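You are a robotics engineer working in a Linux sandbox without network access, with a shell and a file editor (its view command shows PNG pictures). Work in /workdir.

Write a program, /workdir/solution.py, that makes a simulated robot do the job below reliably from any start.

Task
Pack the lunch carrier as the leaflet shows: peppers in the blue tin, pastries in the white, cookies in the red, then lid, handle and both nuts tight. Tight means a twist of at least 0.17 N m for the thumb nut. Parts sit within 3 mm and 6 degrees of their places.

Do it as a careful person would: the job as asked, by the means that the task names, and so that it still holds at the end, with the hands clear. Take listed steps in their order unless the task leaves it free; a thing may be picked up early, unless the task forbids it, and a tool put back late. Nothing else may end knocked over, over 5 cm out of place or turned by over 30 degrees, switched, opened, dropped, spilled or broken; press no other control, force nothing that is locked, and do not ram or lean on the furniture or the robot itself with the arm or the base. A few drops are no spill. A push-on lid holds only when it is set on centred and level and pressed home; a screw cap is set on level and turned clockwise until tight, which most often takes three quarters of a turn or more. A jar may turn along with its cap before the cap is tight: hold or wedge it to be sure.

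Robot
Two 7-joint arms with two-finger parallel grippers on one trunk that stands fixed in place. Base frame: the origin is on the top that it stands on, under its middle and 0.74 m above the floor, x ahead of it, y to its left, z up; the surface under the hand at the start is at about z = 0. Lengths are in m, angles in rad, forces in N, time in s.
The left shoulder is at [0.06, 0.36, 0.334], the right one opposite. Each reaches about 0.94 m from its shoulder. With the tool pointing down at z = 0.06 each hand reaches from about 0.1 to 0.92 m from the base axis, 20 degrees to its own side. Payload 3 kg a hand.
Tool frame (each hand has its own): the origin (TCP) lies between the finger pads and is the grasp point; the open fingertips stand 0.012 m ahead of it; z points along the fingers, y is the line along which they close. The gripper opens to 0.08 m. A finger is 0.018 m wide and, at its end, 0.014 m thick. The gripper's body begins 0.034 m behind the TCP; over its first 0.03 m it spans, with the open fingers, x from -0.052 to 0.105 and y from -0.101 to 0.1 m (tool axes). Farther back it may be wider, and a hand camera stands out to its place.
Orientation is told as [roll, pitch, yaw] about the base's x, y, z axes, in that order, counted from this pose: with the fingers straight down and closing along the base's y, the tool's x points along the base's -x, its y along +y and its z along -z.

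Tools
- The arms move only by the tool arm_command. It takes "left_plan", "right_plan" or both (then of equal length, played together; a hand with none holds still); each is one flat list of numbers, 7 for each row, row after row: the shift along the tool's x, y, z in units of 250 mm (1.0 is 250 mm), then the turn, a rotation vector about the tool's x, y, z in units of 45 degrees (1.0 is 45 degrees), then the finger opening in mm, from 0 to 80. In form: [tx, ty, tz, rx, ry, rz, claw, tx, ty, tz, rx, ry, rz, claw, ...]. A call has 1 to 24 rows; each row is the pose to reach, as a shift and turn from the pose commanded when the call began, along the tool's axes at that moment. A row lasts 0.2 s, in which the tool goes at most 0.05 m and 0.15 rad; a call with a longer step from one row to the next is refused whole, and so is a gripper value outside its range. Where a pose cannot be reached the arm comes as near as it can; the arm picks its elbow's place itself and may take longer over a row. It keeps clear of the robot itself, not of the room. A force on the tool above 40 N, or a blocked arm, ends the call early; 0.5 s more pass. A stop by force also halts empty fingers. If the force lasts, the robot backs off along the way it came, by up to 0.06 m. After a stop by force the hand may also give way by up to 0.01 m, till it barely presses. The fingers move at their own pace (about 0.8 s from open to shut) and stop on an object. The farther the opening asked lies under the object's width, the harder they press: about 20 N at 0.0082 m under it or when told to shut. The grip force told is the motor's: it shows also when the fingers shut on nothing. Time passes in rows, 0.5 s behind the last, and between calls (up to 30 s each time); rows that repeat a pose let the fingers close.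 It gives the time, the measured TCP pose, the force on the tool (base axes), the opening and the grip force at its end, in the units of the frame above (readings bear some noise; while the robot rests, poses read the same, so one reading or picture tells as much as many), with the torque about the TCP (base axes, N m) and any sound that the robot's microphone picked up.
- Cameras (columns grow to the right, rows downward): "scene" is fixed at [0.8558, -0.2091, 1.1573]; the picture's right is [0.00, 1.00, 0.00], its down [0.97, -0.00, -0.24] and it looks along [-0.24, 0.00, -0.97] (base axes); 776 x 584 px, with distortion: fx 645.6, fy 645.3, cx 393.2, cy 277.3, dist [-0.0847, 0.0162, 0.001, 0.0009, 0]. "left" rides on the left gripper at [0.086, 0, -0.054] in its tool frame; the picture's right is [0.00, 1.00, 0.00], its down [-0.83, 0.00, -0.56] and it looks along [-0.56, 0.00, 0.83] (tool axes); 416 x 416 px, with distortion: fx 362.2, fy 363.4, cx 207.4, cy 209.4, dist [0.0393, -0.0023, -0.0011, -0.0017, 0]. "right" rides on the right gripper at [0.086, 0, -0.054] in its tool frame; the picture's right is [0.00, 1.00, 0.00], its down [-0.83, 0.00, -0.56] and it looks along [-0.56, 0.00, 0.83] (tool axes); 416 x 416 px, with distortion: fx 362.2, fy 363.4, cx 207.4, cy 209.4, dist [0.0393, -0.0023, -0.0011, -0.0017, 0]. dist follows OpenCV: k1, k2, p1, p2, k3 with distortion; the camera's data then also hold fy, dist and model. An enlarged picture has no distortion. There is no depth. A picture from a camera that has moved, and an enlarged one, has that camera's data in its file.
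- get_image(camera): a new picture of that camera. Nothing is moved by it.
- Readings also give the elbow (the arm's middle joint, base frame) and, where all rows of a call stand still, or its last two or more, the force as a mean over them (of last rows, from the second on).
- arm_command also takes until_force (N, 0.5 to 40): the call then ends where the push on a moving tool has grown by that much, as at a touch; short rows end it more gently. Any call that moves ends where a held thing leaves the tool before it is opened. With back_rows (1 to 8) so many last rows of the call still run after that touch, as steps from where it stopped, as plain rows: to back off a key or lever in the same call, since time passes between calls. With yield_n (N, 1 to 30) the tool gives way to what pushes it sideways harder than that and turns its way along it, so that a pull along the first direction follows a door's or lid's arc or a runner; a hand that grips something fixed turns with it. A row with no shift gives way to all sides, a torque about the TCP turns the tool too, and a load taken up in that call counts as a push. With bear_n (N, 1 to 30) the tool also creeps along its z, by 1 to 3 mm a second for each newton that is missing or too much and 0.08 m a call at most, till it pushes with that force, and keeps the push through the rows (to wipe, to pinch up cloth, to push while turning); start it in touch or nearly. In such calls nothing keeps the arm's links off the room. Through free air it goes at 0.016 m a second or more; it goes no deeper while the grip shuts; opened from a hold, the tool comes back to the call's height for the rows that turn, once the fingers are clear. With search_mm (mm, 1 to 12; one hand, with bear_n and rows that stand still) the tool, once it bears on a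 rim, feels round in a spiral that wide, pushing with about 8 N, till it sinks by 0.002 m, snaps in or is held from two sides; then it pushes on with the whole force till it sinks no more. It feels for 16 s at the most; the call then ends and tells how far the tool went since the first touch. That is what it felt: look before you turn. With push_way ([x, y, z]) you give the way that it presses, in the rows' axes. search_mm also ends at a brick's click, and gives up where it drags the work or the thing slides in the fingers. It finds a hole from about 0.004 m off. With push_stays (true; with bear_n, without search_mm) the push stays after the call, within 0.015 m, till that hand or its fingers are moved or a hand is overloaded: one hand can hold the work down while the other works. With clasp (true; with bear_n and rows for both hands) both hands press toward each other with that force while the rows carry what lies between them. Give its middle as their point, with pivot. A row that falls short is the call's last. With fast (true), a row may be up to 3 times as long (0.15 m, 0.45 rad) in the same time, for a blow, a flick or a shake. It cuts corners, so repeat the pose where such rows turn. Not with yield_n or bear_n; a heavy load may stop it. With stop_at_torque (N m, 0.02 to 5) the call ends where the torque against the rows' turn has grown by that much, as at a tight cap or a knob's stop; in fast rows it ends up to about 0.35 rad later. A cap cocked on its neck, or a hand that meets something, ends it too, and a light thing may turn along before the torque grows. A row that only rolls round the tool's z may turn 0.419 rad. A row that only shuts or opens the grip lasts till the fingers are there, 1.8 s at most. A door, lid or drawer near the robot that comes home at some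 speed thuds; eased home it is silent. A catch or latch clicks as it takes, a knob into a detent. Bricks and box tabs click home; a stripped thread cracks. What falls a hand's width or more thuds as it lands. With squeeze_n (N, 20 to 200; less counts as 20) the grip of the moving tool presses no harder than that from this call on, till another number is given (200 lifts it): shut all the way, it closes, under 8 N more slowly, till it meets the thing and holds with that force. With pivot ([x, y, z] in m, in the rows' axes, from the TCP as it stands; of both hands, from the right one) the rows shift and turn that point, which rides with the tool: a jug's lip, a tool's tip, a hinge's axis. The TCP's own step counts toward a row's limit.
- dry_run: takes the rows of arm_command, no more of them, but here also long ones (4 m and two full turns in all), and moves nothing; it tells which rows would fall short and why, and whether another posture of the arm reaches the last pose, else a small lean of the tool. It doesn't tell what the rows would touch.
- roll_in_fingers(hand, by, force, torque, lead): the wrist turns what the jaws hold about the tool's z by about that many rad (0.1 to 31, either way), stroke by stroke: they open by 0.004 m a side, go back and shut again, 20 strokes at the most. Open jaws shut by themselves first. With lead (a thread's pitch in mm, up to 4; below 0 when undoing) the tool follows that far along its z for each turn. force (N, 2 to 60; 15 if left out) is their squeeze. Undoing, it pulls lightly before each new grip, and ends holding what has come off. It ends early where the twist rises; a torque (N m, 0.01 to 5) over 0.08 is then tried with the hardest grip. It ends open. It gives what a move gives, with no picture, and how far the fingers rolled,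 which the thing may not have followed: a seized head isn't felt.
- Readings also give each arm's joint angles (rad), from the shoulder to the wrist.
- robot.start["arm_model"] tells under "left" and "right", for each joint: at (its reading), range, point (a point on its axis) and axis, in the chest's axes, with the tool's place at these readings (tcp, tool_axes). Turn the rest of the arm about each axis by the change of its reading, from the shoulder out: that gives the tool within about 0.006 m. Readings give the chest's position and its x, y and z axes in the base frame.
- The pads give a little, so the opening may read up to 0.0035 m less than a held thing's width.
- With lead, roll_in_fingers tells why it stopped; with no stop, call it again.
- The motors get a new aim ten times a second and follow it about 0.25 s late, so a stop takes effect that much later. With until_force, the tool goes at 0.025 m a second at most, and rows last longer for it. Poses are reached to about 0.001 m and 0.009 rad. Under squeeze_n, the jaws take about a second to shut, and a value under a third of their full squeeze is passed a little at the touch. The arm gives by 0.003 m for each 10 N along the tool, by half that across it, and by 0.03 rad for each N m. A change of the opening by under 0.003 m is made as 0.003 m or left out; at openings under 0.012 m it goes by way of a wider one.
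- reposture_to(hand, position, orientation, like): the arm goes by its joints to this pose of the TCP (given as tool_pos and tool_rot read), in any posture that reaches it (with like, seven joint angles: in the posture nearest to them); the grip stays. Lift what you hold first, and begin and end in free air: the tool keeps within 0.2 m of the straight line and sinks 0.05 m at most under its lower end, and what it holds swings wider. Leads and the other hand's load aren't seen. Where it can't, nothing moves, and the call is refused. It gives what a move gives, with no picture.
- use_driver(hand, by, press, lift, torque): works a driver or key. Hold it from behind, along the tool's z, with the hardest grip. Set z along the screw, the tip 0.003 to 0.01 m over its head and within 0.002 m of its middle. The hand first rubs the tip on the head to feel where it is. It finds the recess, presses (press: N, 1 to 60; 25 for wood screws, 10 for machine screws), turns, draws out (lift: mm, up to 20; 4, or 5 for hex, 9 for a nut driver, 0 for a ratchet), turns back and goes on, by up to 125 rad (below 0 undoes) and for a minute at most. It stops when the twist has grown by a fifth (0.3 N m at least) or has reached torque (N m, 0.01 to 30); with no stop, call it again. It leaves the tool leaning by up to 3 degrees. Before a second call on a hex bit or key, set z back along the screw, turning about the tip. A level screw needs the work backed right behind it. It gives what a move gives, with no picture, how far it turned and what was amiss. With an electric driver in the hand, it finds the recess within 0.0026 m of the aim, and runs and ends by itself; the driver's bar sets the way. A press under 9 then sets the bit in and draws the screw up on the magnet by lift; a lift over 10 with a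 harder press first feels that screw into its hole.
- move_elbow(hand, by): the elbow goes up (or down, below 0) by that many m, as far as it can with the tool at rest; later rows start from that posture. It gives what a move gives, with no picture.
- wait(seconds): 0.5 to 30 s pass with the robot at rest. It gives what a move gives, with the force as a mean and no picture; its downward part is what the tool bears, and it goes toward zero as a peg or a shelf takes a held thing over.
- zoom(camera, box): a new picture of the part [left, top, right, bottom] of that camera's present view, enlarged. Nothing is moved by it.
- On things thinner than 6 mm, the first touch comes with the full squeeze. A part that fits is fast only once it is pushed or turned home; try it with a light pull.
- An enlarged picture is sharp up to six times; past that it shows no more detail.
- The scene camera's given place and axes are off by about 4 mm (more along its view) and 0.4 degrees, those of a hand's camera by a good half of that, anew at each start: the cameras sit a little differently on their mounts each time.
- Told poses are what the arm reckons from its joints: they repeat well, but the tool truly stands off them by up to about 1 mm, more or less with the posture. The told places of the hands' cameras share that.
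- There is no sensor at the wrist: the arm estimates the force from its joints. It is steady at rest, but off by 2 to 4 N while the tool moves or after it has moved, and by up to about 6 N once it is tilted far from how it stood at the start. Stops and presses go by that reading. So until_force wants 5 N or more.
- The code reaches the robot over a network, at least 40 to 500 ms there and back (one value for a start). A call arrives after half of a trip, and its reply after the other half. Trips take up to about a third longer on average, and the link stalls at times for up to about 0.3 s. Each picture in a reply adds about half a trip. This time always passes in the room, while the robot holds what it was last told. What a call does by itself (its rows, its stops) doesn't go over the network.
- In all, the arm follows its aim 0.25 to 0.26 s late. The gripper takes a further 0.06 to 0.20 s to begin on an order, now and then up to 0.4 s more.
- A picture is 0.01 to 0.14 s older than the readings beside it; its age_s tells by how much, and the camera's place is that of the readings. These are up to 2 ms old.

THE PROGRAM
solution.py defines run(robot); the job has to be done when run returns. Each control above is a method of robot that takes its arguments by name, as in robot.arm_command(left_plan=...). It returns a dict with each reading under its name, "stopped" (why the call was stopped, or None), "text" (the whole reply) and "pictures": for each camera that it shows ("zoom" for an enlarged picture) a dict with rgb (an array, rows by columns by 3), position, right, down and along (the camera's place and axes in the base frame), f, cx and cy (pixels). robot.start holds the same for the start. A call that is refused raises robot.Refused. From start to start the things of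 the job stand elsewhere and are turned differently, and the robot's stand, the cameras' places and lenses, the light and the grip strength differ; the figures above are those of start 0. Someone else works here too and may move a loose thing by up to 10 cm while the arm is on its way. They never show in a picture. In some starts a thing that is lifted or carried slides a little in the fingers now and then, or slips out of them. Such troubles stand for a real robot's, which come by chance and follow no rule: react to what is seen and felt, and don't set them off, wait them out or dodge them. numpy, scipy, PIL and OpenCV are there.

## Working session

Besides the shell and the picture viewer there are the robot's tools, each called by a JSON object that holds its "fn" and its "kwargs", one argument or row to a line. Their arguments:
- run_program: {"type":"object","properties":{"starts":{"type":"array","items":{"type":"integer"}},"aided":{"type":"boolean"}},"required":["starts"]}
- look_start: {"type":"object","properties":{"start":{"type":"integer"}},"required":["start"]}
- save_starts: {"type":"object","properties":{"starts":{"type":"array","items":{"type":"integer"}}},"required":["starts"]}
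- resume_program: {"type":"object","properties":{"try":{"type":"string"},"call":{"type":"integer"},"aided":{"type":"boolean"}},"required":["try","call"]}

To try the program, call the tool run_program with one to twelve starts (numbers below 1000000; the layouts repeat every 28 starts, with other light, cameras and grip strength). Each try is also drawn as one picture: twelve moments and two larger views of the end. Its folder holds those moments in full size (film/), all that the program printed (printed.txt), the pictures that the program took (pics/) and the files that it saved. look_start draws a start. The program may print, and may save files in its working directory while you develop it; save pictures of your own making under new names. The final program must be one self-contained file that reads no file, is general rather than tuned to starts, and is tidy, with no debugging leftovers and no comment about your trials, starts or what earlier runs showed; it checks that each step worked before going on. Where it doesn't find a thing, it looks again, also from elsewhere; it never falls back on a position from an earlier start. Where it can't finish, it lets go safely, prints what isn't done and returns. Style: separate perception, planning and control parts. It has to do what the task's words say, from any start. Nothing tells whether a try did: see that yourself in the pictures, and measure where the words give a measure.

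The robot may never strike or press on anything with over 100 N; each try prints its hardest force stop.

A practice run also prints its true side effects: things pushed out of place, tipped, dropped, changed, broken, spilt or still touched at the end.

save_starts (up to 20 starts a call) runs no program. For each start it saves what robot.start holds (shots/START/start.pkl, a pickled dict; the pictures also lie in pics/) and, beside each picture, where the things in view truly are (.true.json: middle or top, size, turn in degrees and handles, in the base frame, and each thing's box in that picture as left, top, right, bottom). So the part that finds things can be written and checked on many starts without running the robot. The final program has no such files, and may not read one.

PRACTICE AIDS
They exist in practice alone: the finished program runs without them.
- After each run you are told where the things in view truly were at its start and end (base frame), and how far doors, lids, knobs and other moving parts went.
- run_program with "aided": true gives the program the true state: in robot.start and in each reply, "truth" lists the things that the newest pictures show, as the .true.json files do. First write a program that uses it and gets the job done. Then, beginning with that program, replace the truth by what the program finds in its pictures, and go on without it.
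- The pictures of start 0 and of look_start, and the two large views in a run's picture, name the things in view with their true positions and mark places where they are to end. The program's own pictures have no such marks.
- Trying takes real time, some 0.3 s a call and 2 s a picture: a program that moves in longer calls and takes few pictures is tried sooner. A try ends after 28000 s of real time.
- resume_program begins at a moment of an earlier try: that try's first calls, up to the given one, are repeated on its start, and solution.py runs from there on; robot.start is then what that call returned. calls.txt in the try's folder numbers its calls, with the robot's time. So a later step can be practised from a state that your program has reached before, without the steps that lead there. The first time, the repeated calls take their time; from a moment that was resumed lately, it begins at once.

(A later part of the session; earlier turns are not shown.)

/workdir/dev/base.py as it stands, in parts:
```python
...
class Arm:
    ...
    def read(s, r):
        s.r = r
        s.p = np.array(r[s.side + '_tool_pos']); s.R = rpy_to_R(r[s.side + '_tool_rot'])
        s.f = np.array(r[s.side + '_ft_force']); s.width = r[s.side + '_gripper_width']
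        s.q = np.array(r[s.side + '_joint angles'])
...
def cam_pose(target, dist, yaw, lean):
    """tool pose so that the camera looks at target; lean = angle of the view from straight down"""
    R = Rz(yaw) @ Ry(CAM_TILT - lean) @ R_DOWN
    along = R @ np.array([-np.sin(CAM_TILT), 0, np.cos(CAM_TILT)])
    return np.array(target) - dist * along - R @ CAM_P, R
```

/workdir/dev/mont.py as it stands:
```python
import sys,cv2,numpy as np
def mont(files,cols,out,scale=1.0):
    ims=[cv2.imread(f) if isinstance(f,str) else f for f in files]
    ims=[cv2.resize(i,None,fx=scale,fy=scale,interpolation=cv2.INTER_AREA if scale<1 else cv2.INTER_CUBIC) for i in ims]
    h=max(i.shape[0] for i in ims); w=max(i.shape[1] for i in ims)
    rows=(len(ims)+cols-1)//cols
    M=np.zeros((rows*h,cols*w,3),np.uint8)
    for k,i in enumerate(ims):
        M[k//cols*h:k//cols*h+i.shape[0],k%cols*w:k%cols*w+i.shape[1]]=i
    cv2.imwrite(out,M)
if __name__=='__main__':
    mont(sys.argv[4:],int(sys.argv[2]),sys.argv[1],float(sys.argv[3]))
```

View /workdir/v/a.png

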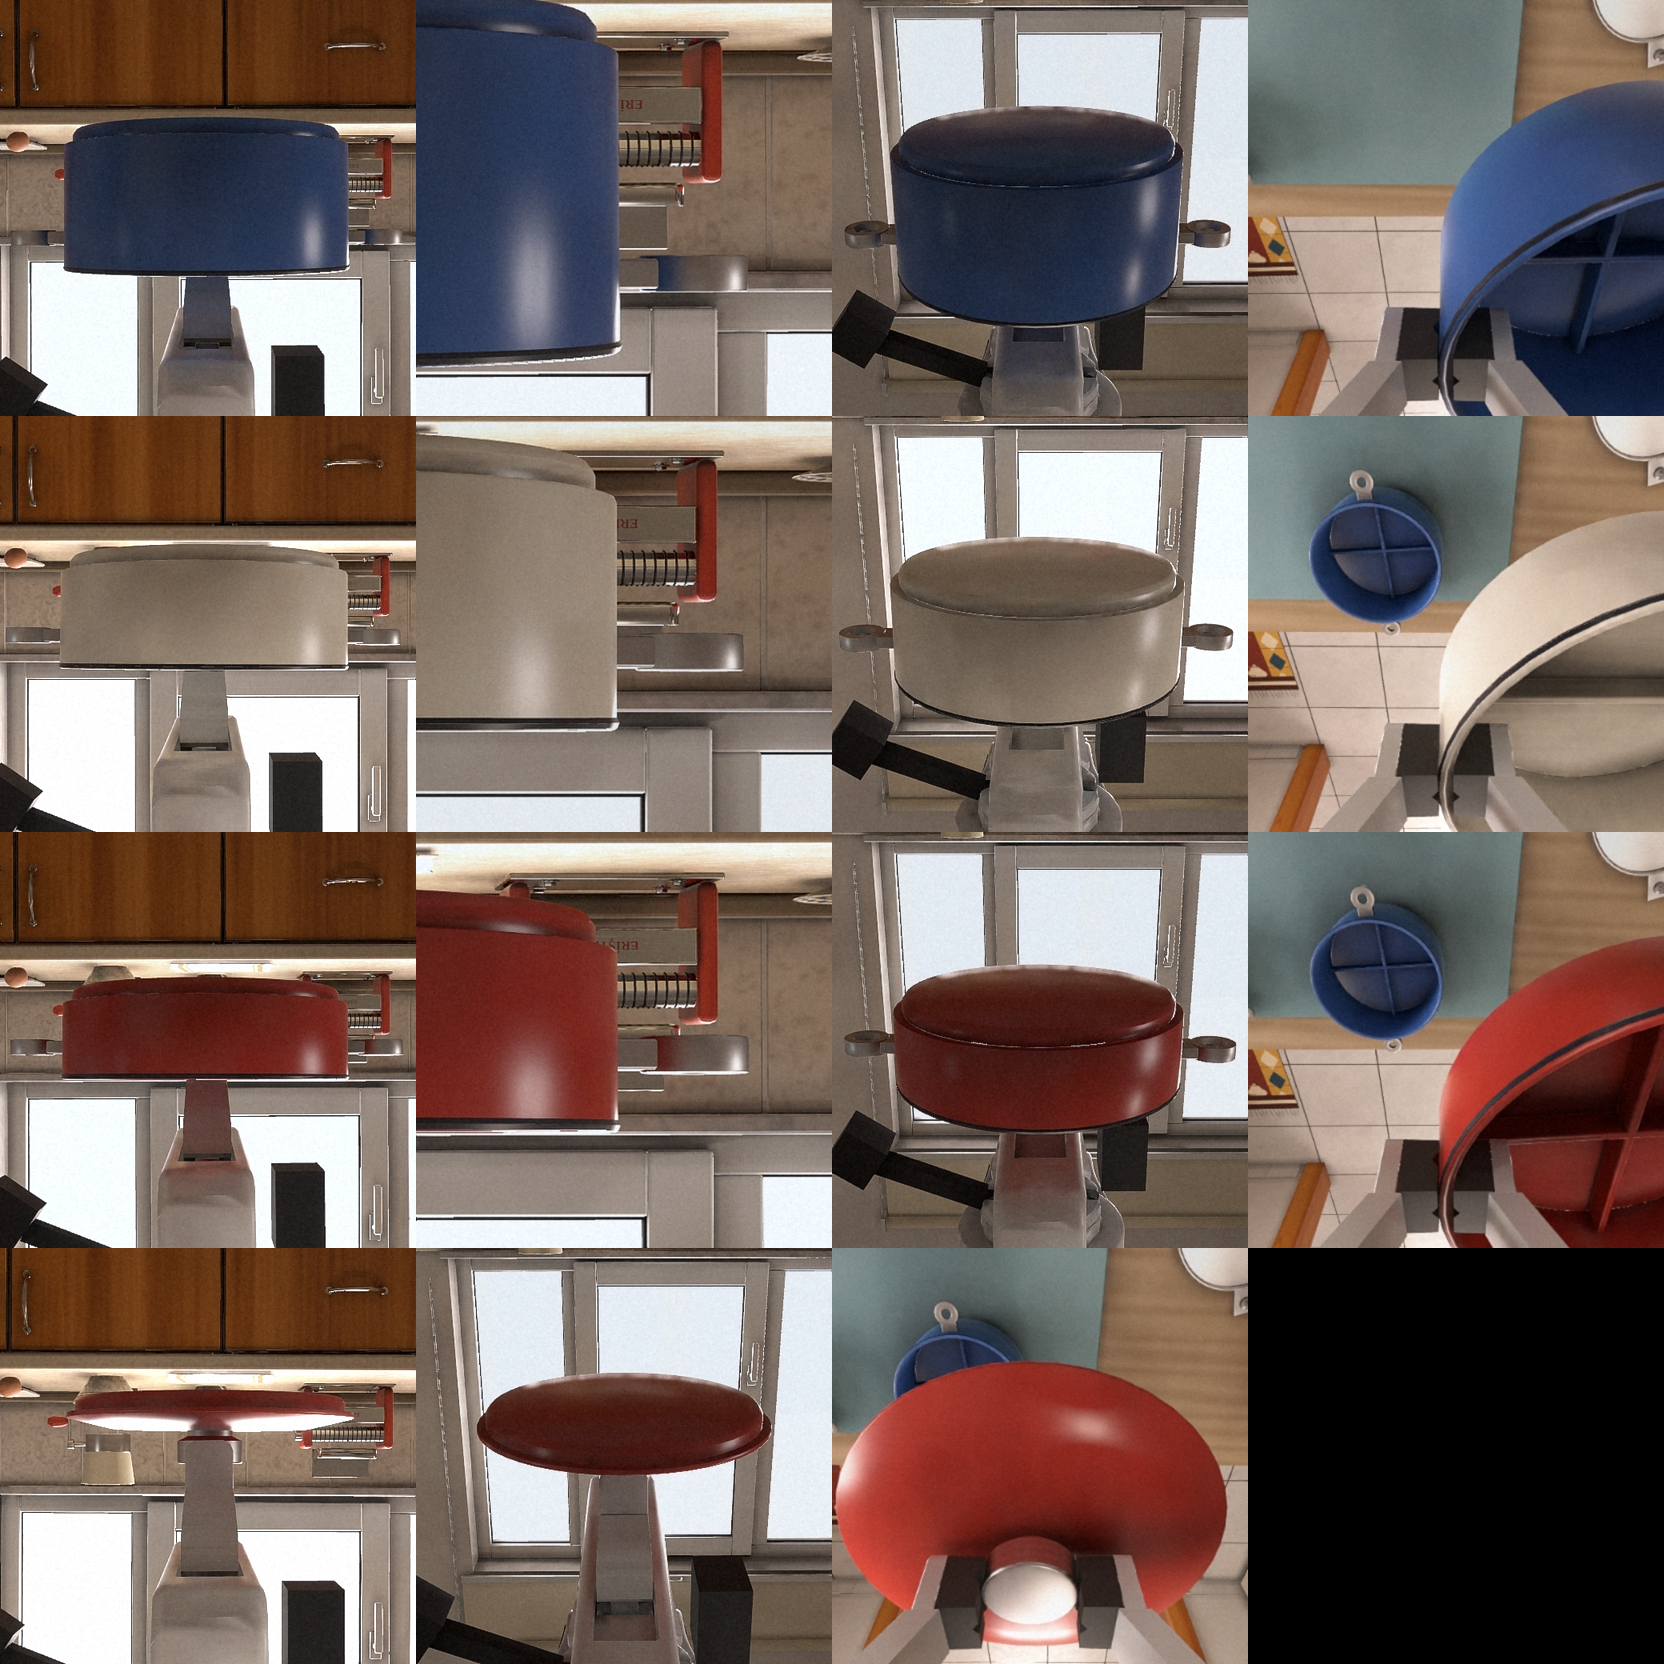

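View /workdir/v/b.png

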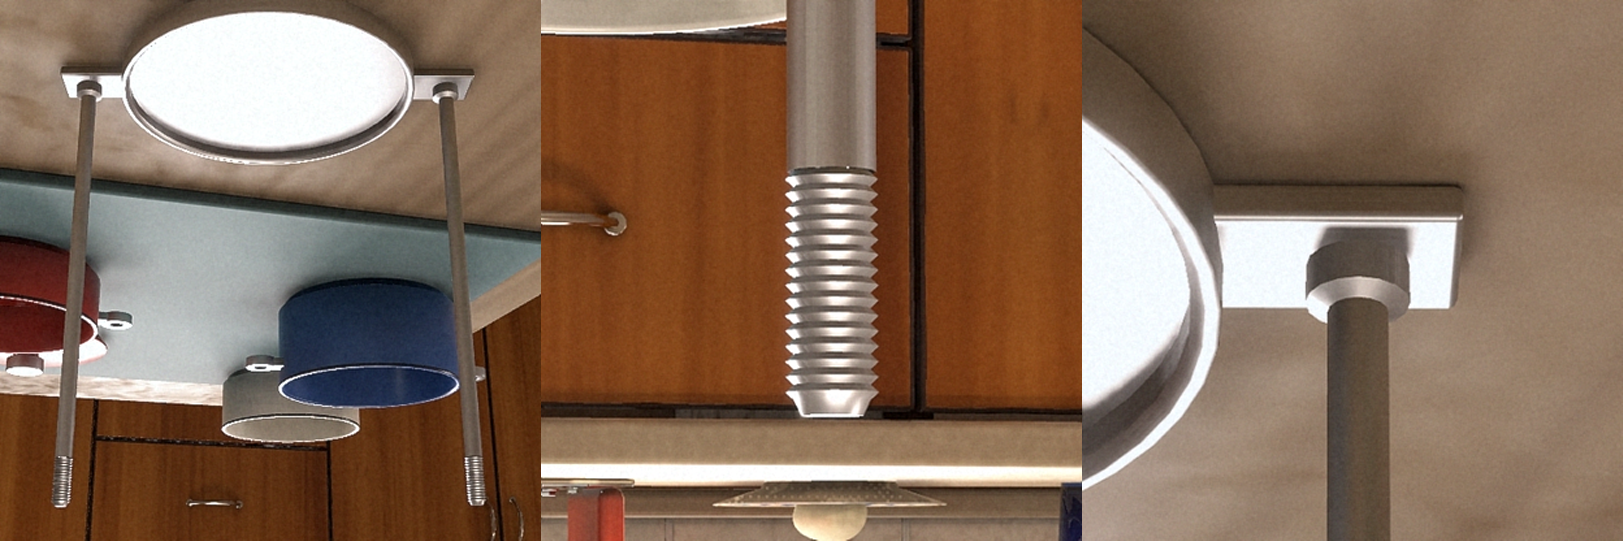

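```bash
cd /workdir; cat >> dev/base.py <<'EOF'

def move2(robot, goals, hold=0, step=0.048, astep=0.145):
    n = 1
    for A, p, R in goals:
        n = max(n, int(np.ceil(max(np.linalg.norm(p - A.cp) / step, Rot.from_matrix(A.cR.T @ R).magnitude() / astep))))
    assert n + hold <= 24
    kw = {}
    for A, p, R in goals:
        rv = Rot.from_matrix(A.cR.T @ R).as_rotvec(); d = A.cR.T @ (p - A.cp)
        rows = []
        for k in list(range(1, n + 1)) + [n] * hold:
            rows += list(d * k / n / 0.25) + list(rv * k / n / (np.pi / 4)) + [A.claw]
        kw[A.side + '_plan'] = [float(v) for v in rows]
    r = robot.arm_command(**kw)
    for A, p, R in goals:
        A.read(r); A.cp, A.cR = np.array(p), R
        if np.linalg.norm(A.p - p) > 0.004: print('SHORT', A.side, p, A.p, r['stopped'])
    return r
EOF
cat > dev/e5.py <<'EOF'
def run(robot):
    t0 = time.time()
    L, R = Arm(robot, 'left'), Arm(robot, 'right')
    truth = robot.start['truth']
    fr = [t for t in truth if t['name'] == 'carrier frame'][0]
    r = move2(robot, [(L,) + cam_pose([0.53, 0.15, 0], 0.52, 0, 0), (R,) + cam_pose([0.47, -0.42, 0], 0.56, 0, 0)])
    a = robot.get_image(camera='left'); b = robot.get_image(camera='right')
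    c = np.array(fr['centre'])
    r = move2(robot, [(L,) + cam_pose([0.55, 0.2, 0], 0.36, 0, 0), (R,) + cam_pose(c, 0.30, 0, 0.0)])
    a2 = robot.get_image(camera='left'); b2 = robot.zoom(camera='right', box=[47, 49, 367, 369])
    r = move2(robot, [(L,) + cam_pose([0.55, 0.2, 0], 0.36, 0, 0.5), (R,) + cam_pose(c, 0.30, 1.2, 0.6)])
    a3 = robot.get_image(camera='left'); b3 = robot.zoom(camera='right', box=[47, 49, 367, 369])
    json.dump({'start': truth, 'l': a['truth'], 'r': b['truth'], 'l2': a2['truth'], 'l3': a3['truth']}, open('truth.json', 'w'))
    print('time', t0, time.time(), time.time() - t0, r['time_s'])
EOF
cat dev/base.py dev/e5.py > solution.py
```

```text
(no output)
```

{"fn": "run_program", "kwargs": {
  "starts": [0,2,4,8,10,22],
  "aided": true
}}

```text
start 0: the program ran to its end; ended at 10 s after 9 calls; force stops 0; side effects: none; picture: runs/008_start0/film.png
truly, at the start (base frame, m): carrier frame middle [0.47, -0.183, 0.082], turned 16.0 degrees; blue food tin middle [0.604, -0.414, 0.036], turned 4.0 degrees; white food tin middle [0.617, -0.621, 0.03], turned 69.0 degrees; red food tin middle [0.377, -0.409, 0.026], turned 169.0 degrees; stuffed pepper middle [0.638, -0.098, 0.019], turned 173.0 degrees; stuffed pepper middle [0.564, -0.059, 0.029], turned 96.0 degrees; stuffed pepper middle [0.562, 0.189, 0.029], turned -83.0 degrees; stuffed pepper middle [0.544, 0.296, 0.019], turned 3.0 degrees; coiled pastry middle [0.565, 0.056, 0.019], turned 19.0 degrees; coiled pastry middle [0.397, 0.249, 0.019], turned -128.0 degrees; syrup cookie middle [0.48, -0.044, 0.019], turned 160.0 degrees; syrup cookie middle [0.479, 0.059, 0.019], turned 91.0 degrees; syrup cookie middle [0.494, 0.151, 0.019], turned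 100.0 degrees; syrup cookie middle [0.477, 0.257, 0.019], turned -14.0 degrees; carrier lid middle [0.398, -0.55, 0.021], turned -179.0 degrees; carrier handle middle [0.409, 0.06, 0.03], turned 91.0 degrees
truly, at the end (base frame, m): carrier frame middle [0.47, -0.183, 0.082], turned 16.0 degrees; blue food tin middle [0.604, -0.414, 0.036], turned 4.0 degrees; white food tin middle [0.617, -0.621, 0.03], turned 69.0 degrees; red food tin middle [0.377, -0.409, 0.026], turned 169.0 degrees; stuffed pepper middle [0.638, -0.098, 0.019], turned 173.0 degrees; stuffed pepper middle [0.564, -0.059, 0.029], turned 96.0 degrees; stuffed pepper middle [0.562, 0.189, 0.029], turned -83.0 degrees; stuffed pepper middle [0.544, 0.296, 0.019], turned 3.0 degrees; coiled pastry middle [0.565, 0.056, 0.019], turned 19.0 degrees; coiled pastry middle [0.397, 0.249, 0.019], turned -128.0 degrees; syrup cookie middle [0.48, -0.044, 0.019], turned 160.0 degrees; syrup cookie middle [0.479, 0.059, 0.019], turned 91.0 degrees; syrup cookie middle [0.494, 0.151, 0.019], turned 100.0 degrees; syrup cookie middle [0.477, 0.257, 0.019], turned -14.0 degrees; carrier lid middle [0.398, -0.55, 0.021], turned -179.0 degrees; carrier handle middle [0.409, 0.06, 0.03], turned 91.0 degrees
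time 1798454935.5637004 1798454985.7820978 50.218398094177246 9.1

start 2: the program ran to its end; ended at 7 s after 9 calls; force stops 0; side effects: none; picture: runs/008_start2/film.png
truly, at the start (base frame, m): carrier frame middle [0.506, -0.17, 0.082], turned -153.0 degrees; blue food tin middle [0.576, -0.423, 0.036], turned -24.0 degrees; white food tin middle [0.658, -0.619, 0.03], turned 88.0 degrees; red food tin middle [0.341, -0.441, 0.023], turned 43.0 degrees; stuffed pepper middle [0.656, -0.1, 0.019], turned -179.0 degrees; stuffed pepper middle [0.657, 0.025, 0.029], turned -33.0 degrees; stuffed pepper middle [0.631, 0.21, 0.029], turned 49.0 degrees; stuffed pepper middle [0.653, 0.309, 0.019], turned -11.0 degrees; coiled pastry middle [0.542, -0.02, 0.019], turned 173.0 degrees; coiled pastry middle [0.555, 0.075, 0.019], turned 90.0 degrees; syrup cookie middle [0.478, -0.02, 0.019], turned 90.0 degrees; syrup cookie middle [0.478, 0.058, 0.019], turned 90.0 degrees; syrup cookie middle [0.412, 0.18, 0.019], turned 144.0 degrees; syrup cookie middle [0.401, 0.259, 0.019], turned -30.0 degrees; carrier lid middle [0.39, -0.616, 0.021], turned 82.0 degrees; carrier handle middle [0.408, 0.06, 0.03], turned 90.0 degrees
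truly, at the end (base frame, m): carrier frame middle [0.506, -0.17, 0.082], turned -153.0 degrees; blue food tin middle [0.576, -0.423, 0.036], turned -24.0 degrees; white food tin middle [0.658, -0.619, 0.03], turned 88.0 degrees; red food tin middle [0.341, -0.441, 0.023], turned 43.0 degrees; stuffed pepper middle [0.656, -0.1, 0.019], turned -179.0 degrees; stuffed pepper middle [0.657, 0.025, 0.029], turned -33.0 degrees; stuffed pepper middle [0.631, 0.21, 0.029], turned 49.0 degrees; stuffed pepper middle [0.653, 0.309, 0.019], turned -11.0 degrees; coiled pastry middle [0.542, -0.02, 0.019], turned 173.0 degrees; coiled pastry middle [0.555, 0.075, 0.019], turned 90.0 degrees; syrup cookie middle [0.478, -0.02, 0.019], turned 90.0 degrees; syrup cookie middle [0.478, 0.058, 0.019], turned 90.0 degrees; syrup cookie middle [0.412, 0.18, 0.019], turned 144.0 degrees; syrup cookie middle [0.401, 0.259, 0.019], turned -30.0 degrees; carrier lid middle [0.39, -0.616, 0.021], turned 82.0 degrees; carrier handle middle [0.408, 0.06, 0.03], turned 90.0 degrees
time 1798454939.189606 1798454981.9004307 42.710824966430664 7.0

start 4: the program ran to its end; ended at 9 s after 9 calls; force stops 0; side effects: none; picture: runs/008_start4/film.png
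truly, at the start (base frame, m): carrier frame middle [0.539, -0.178, 0.082], turned -128.0 degrees; blue food tin middle [0.636, -0.357, 0.036], turned -2.0 degrees; white food tin middle [0.647, -0.605, 0.03], turned -61.0 degrees; red food tin middle [0.448, -0.393, 0.026], turned 92.0 degrees; stuffed pepper middle [0.704, -0.048, 0.019], turned 91.0 degrees; stuffed pepper middle [0.667, 0.244, 0.029], turned 172.0 degrees; stuffed pepper middle [0.645, 0.07, 0.029], turned -179.0 degrees; stuffed pepper middle [0.534, 0.328, 0.021], turned -169.0 degrees; coiled pastry middle [0.555, -0.015, 0.019], turned 90.0 degrees; coiled pastry middle [0.555, 0.075, 0.019], turned 90.0 degrees; syrup cookie middle [0.463, -0.028, 0.019], turned -44.0 degrees; syrup cookie middle [0.488, 0.05, 0.019], turned 141.0 degrees; syrup cookie middle [0.628, 0.153, 0.019], turned 126.0 degrees; syrup cookie middle [0.41, 0.259, 0.019], turned -28.0 degrees; carrier lid middle [0.413, -0.58, 0.021], turned -73.0 degrees; carrier handle middle [0.408, 0.06, 0.03], turned 90.0 degrees
truly, at the end (base frame, m): carrier frame middle [0.539, -0.178, 0.082], turned -128.0 degrees; blue food tin middle [0.636, -0.357, 0.036], turned -2.0 degrees; white food tin middle [0.647, -0.605, 0.03], turned -61.0 degrees; red food tin middle [0.448, -0.393, 0.026], turned 92.0 degrees; stuffed pepper middle [0.704, -0.048, 0.019], turned 91.0 degrees; stuffed pepper middle [0.667, 0.244, 0.029], turned 172.0 degrees; stuffed pepper middle [0.645, 0.07, 0.029], turned -179.0 degrees; stuffed pepper middle [0.534, 0.328, 0.021], turned -169.0 degrees; coiled pastry middle [0.555, -0.015, 0.019], turned 90.0 degrees; coiled pastry middle [0.555, 0.075, 0.019], turned 90.0 degrees; syrup cookie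 middle [0.463, -0.028, 0.019], turned -44.0 degrees; syrup cookie middle [0.488, 0.05, 0.019], turned 141.0 degrees; syrup cookie middle [0.628, 0.153, 0.019], turned 126.0 degrees; syrup cookie middle [0.41, 0.259, 0.019], turned -28.0 degrees; carrier lid middle [0.413, -0.58, 0.021], turned -73.0 degrees; carrier handle middle [0.408, 0.06, 0.03], turned 90.0 degrees
time 1798454939.1158984 1798454989.4053519 50.289453983306885 8.9

start 8: the program ran to its end; ended at 9 s after 9 calls; force stops 0; side effects: none; picture: runs/008_start8/film.png
truly, at the start (base frame, m): carrier frame middle [0.451, -0.14, 0.082], turned -178.0 degrees; blue food tin middle [0.638, -0.343, 0.036], turned -81.0 degrees; white food tin middle [0.633, -0.627, 0.03], turned -130.0 degrees; red food tin middle [0.384, -0.382, 0.026], turned -84.0 degrees; stuffed pepper middle [0.664, -0.1, 0.019], turned 22.0 degrees; stuffed pepper middle [0.7, 0.06, 0.019], turned -85.0 degrees; stuffed pepper middle [0.65, 0.125, 0.029], turned -75.0 degrees; stuffed pepper middle [0.643, 0.258, 0.029], turned 100.0 degrees; coiled pastry middle [0.577, -0.003, 0.019], turned -112.0 degrees; coiled pastry middle [0.41, 0.25, 0.019], turned -57.0 degrees; syrup cookie middle [0.478, -0.02, 0.019], turned 90.0 degrees; syrup cookie middle [0.458, 0.059, 0.019], turned 145.0 degrees; syrup cookie middle [0.571, 0.137, 0.019], turned -74.0 degrees; syrup cookie middle [0.54, 0.076, 0.019], turned -13.0 degrees; carrier lid middle [0.424, -0.629, 0.021], turned -96.0 degrees; carrier handle middle [0.408, 0.06, 0.03], turned 90.0 degrees
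truly, at the end (base frame, m): carrier frame middle [0.451, -0.14, 0.082], turned -178.0 degrees; blue food tin middle [0.638, -0.343, 0.036], turned -81.0 degrees; white food tin middle [0.633, -0.627, 0.03], turned -130.0 degrees; red food tin middle [0.384, -0.382, 0.026], turned -84.0 degrees; stuffed pepper middle [0.664, -0.1, 0.019], turned 22.0 degrees; stuffed pepper middle [0.7, 0.06, 0.019], turned -85.0 degrees; stuffed pepper middle [0.65, 0.125, 0.029], turned -75.0 degrees; stuffed pepper middle [0.643, 0.258, 0.029], turned 100.0 degrees; coiled pastry middle [0.577, -0.003, 0.019], turned -112.0 degrees; coiled pastry middle [0.41, 0.25, 0.019], turned -57.0 degrees; syrup cookie middle [0.478, -0.02, 0.019], turned 90.0 degrees; syrup cookie middle [0.458, 0.059, 0.019], turned 145.0 degrees; syrup cookie middle [0.571, 0.137, 0.019], turned -74.0 degrees; syrup cookie middle [0.54, 0.076, 0.019], turned -13.0 degrees; carrier lid middle [0.424, -0.629, 0.021], turned -96.0 degrees; carrier handle middle [0.408, 0.06, 0.03], turned 90.0 degrees
time 1798455010.0715501 1798455050.031689 39.96013927459717 8.6

start 10: the program ran to its end; ended at 11 s after 9 calls; force stops 0; side effects: none; picture: runs/008_start10/film.png
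truly, at the start (base frame, m): carrier frame middle [0.47, -0.08, 0.082], turned 90.0 degrees; blue food tin middle [0.636, -0.246, 0.036], turned 45.0 degrees; white food tin middle [0.611, -0.514, 0.03], turned -33.0 degrees; red food tin middle [0.403, -0.296, 0.026], turned -14.0 degrees; stuffed pepper middle [0.662, 0.053, 0.029], turned -100.0 degrees; stuffed pepper middle [0.651, 0.162, 0.029], turned -125.0 degrees; stuffed pepper middle [0.639, 0.327, 0.029], turned -42.0 degrees; stuffed pepper middle [0.535, 0.308, 0.029], turned 1.0 degrees; coiled pastry middle [0.555, 0.085, 0.019], turned 90.0 degrees; coiled pastry middle [0.554, 0.196, 0.019], turned 159.0 degrees; syrup cookie middle [0.478, 0.08, 0.019], turned 90.0 degrees; syrup cookie middle [0.478, 0.158, 0.019], turned 90.0 degrees; syrup cookie middle [0.46, 0.222, 0.019], turned -154.0 degrees; syrup cookie middle [0.503, 0.387, 0.011], turned -82.0 degrees; carrier lid middle [0.411, -0.463, 0.021], turned 113.0 degrees; carrier handle middle [0.385, 0.136, 0.03], turned 108.0 degrees
truly, at the end (base frame, m): carrier frame middle [0.47, -0.08, 0.082], turned 90.0 degrees; blue food tin middle [0.636, -0.246, 0.036], turned 45.0 degrees; white food tin middle [0.611, -0.514, 0.03], turned -33.0 degrees; red food tin middle [0.403, -0.296, 0.026], turned -14.0 degrees; stuffed pepper middle [0.662, 0.053, 0.029], turned -100.0 degrees; stuffed pepper middle [0.651, 0.162, 0.029], turned -125.0 degrees; stuffed pepper middle [0.639, 0.327, 0.029], turned -42.0 degrees; stuffed pepper middle [0.535, 0.308, 0.029], turned 1.0 degrees; coiled pastry middle [0.555, 0.085, 0.019], turned 90.0 degrees; coiled pastry middle [0.554, 0.196, 0.019], turned 159.0 degrees; syrup cookie middle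 [0.478, 0.08, 0.019], turned 90.0 degrees; syrup cookie middle [0.478, 0.158, 0.019], turned 90.0 degrees; syrup cookie middle [0.46, 0.222, 0.019], turned -154.0 degrees; syrup cookie middle [0.503, 0.387, 0.011], turned -82.0 degrees; carrier lid middle [0.411, -0.463, 0.021], turned 113.0 degrees; carrier handle middle [0.385, 0.136, 0.03], turned 108.0 degrees
time 1798454936.4907403 1798454994.9810894 58.490349531173706 10.4

start 22: the program ran to its end; ended at 10 s after 9 calls; force stops 0; side effects: none; picture: runs/008_start22/film.png
truly, at the start (base frame, m): carrier frame middle [0.419, -0.203, 0.082], turned -165.0 degrees; blue food tin middle [0.64, -0.367, 0.036], turned 26.0 degrees; white food tin middle [0.634, -0.599, 0.03], turned -52.0 degrees; red food tin middle [0.276, -0.382, 0.018], turned 14.0 degrees; stuffed pepper middle [0.67, -0.051, 0.029], turned -57.0 degrees; stuffed pepper middle [0.655, 0.054, 0.029], turned 22.0 degrees; stuffed pepper middle [0.474, 0.148, 0.029], turned 73.0 degrees; stuffed pepper middle [0.631, 0.243, 0.029], turned -102.0 degrees; coiled pastry middle [0.583, -0.022, 0.019], turned -76.0 degrees; coiled pastry middle [0.567, 0.107, 0.019], turned 164.0 degrees; syrup cookie middle [0.507, -0.036, 0.019], turned -62.0 degrees; syrup cookie middle [0.497, 0.043, 0.019], turned -174.0 degrees; syrup cookie middle [0.545, 0.288, 0.014], turned 57.0 degrees; syrup cookie middle [0.42, 0.209, 0.019], turned 35.0 degrees; carrier lid middle [0.396, -0.592, 0.021], turned 1.0 degrees; carrier handle middle [0.347, 0.107, 0.009], turned -85.0 degrees
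truly, at the end (base frame, m): carrier frame middle [0.419, -0.203, 0.082], turned -165.0 degrees; blue food tin middle [0.64, -0.367, 0.036], turned 26.0 degrees; white food tin middle [0.634, -0.599, 0.03], turned -52.0 degrees; red food tin middle [0.276, -0.382, 0.018], turned 14.0 degrees; stuffed pepper middle [0.67, -0.051, 0.029], turned -57.0 degrees; stuffed pepper middle [0.655, 0.054, 0.029], turned 22.0 degrees; stuffed pepper middle [0.474, 0.148, 0.029], turned 73.0 degrees; stuffed pepper middle [0.631, 0.243, 0.029], turned -102.0 degrees; coiled pastry middle [0.583, -0.022, 0.019], turned -76.0 degrees; coiled pastry middle [0.567, 0.107, 0.019], turned 164.0 degrees; syrup cookie middle [0.507, -0.036, 0.019], turned -62.0 degrees; syrup cookie middle [0.497, 0.043, 0.019], turned -174.0 degrees; syrup cookie middle [0.545, 0.288, 0.014], turned 57.0 degrees; syrup cookie middle [0.42, 0.209, 0.019], turned 35.0 degrees; carrier lid middle [0.396, -0.592, 0.021], turned 1.0 degrees; carrier handle middle [0.347, 0.107, 0.009], turned -85.0 degrees
time 1798455010.702008 1798455050.4421146 39.74010705947876 8.8
```

```bash
cd /workdir; cat runs/*/printed.txt | grep '^time ' 
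```

```text
time 1798454935.5637004 1798454985.7820978 50.218398094177246 9.1
time 1798454936.4907403 1798454994.9810894 58.490349531173706 10.4
time 1798454939.189606 1798454981.9004307 42.710824966430664 7.0
time 1798455010.702008 1798455050.4421146 39.74010705947876 8.8
time 1798454939.1158984 1798454989.4053519 50.289453983306885 8.9
time 1798455010.0715501 1798455050.031689 39.96013927459717 8.6
```

```bash
cd /workdir
python3 dev/mont.py v/a.png 4 1 $(for s in 0 4 8 22; do ls runs/008_start$s/pics/*.png | tail -n 6 | sed -n '1p;2p;4p;6p'; done)
```

```text
(no output)
```

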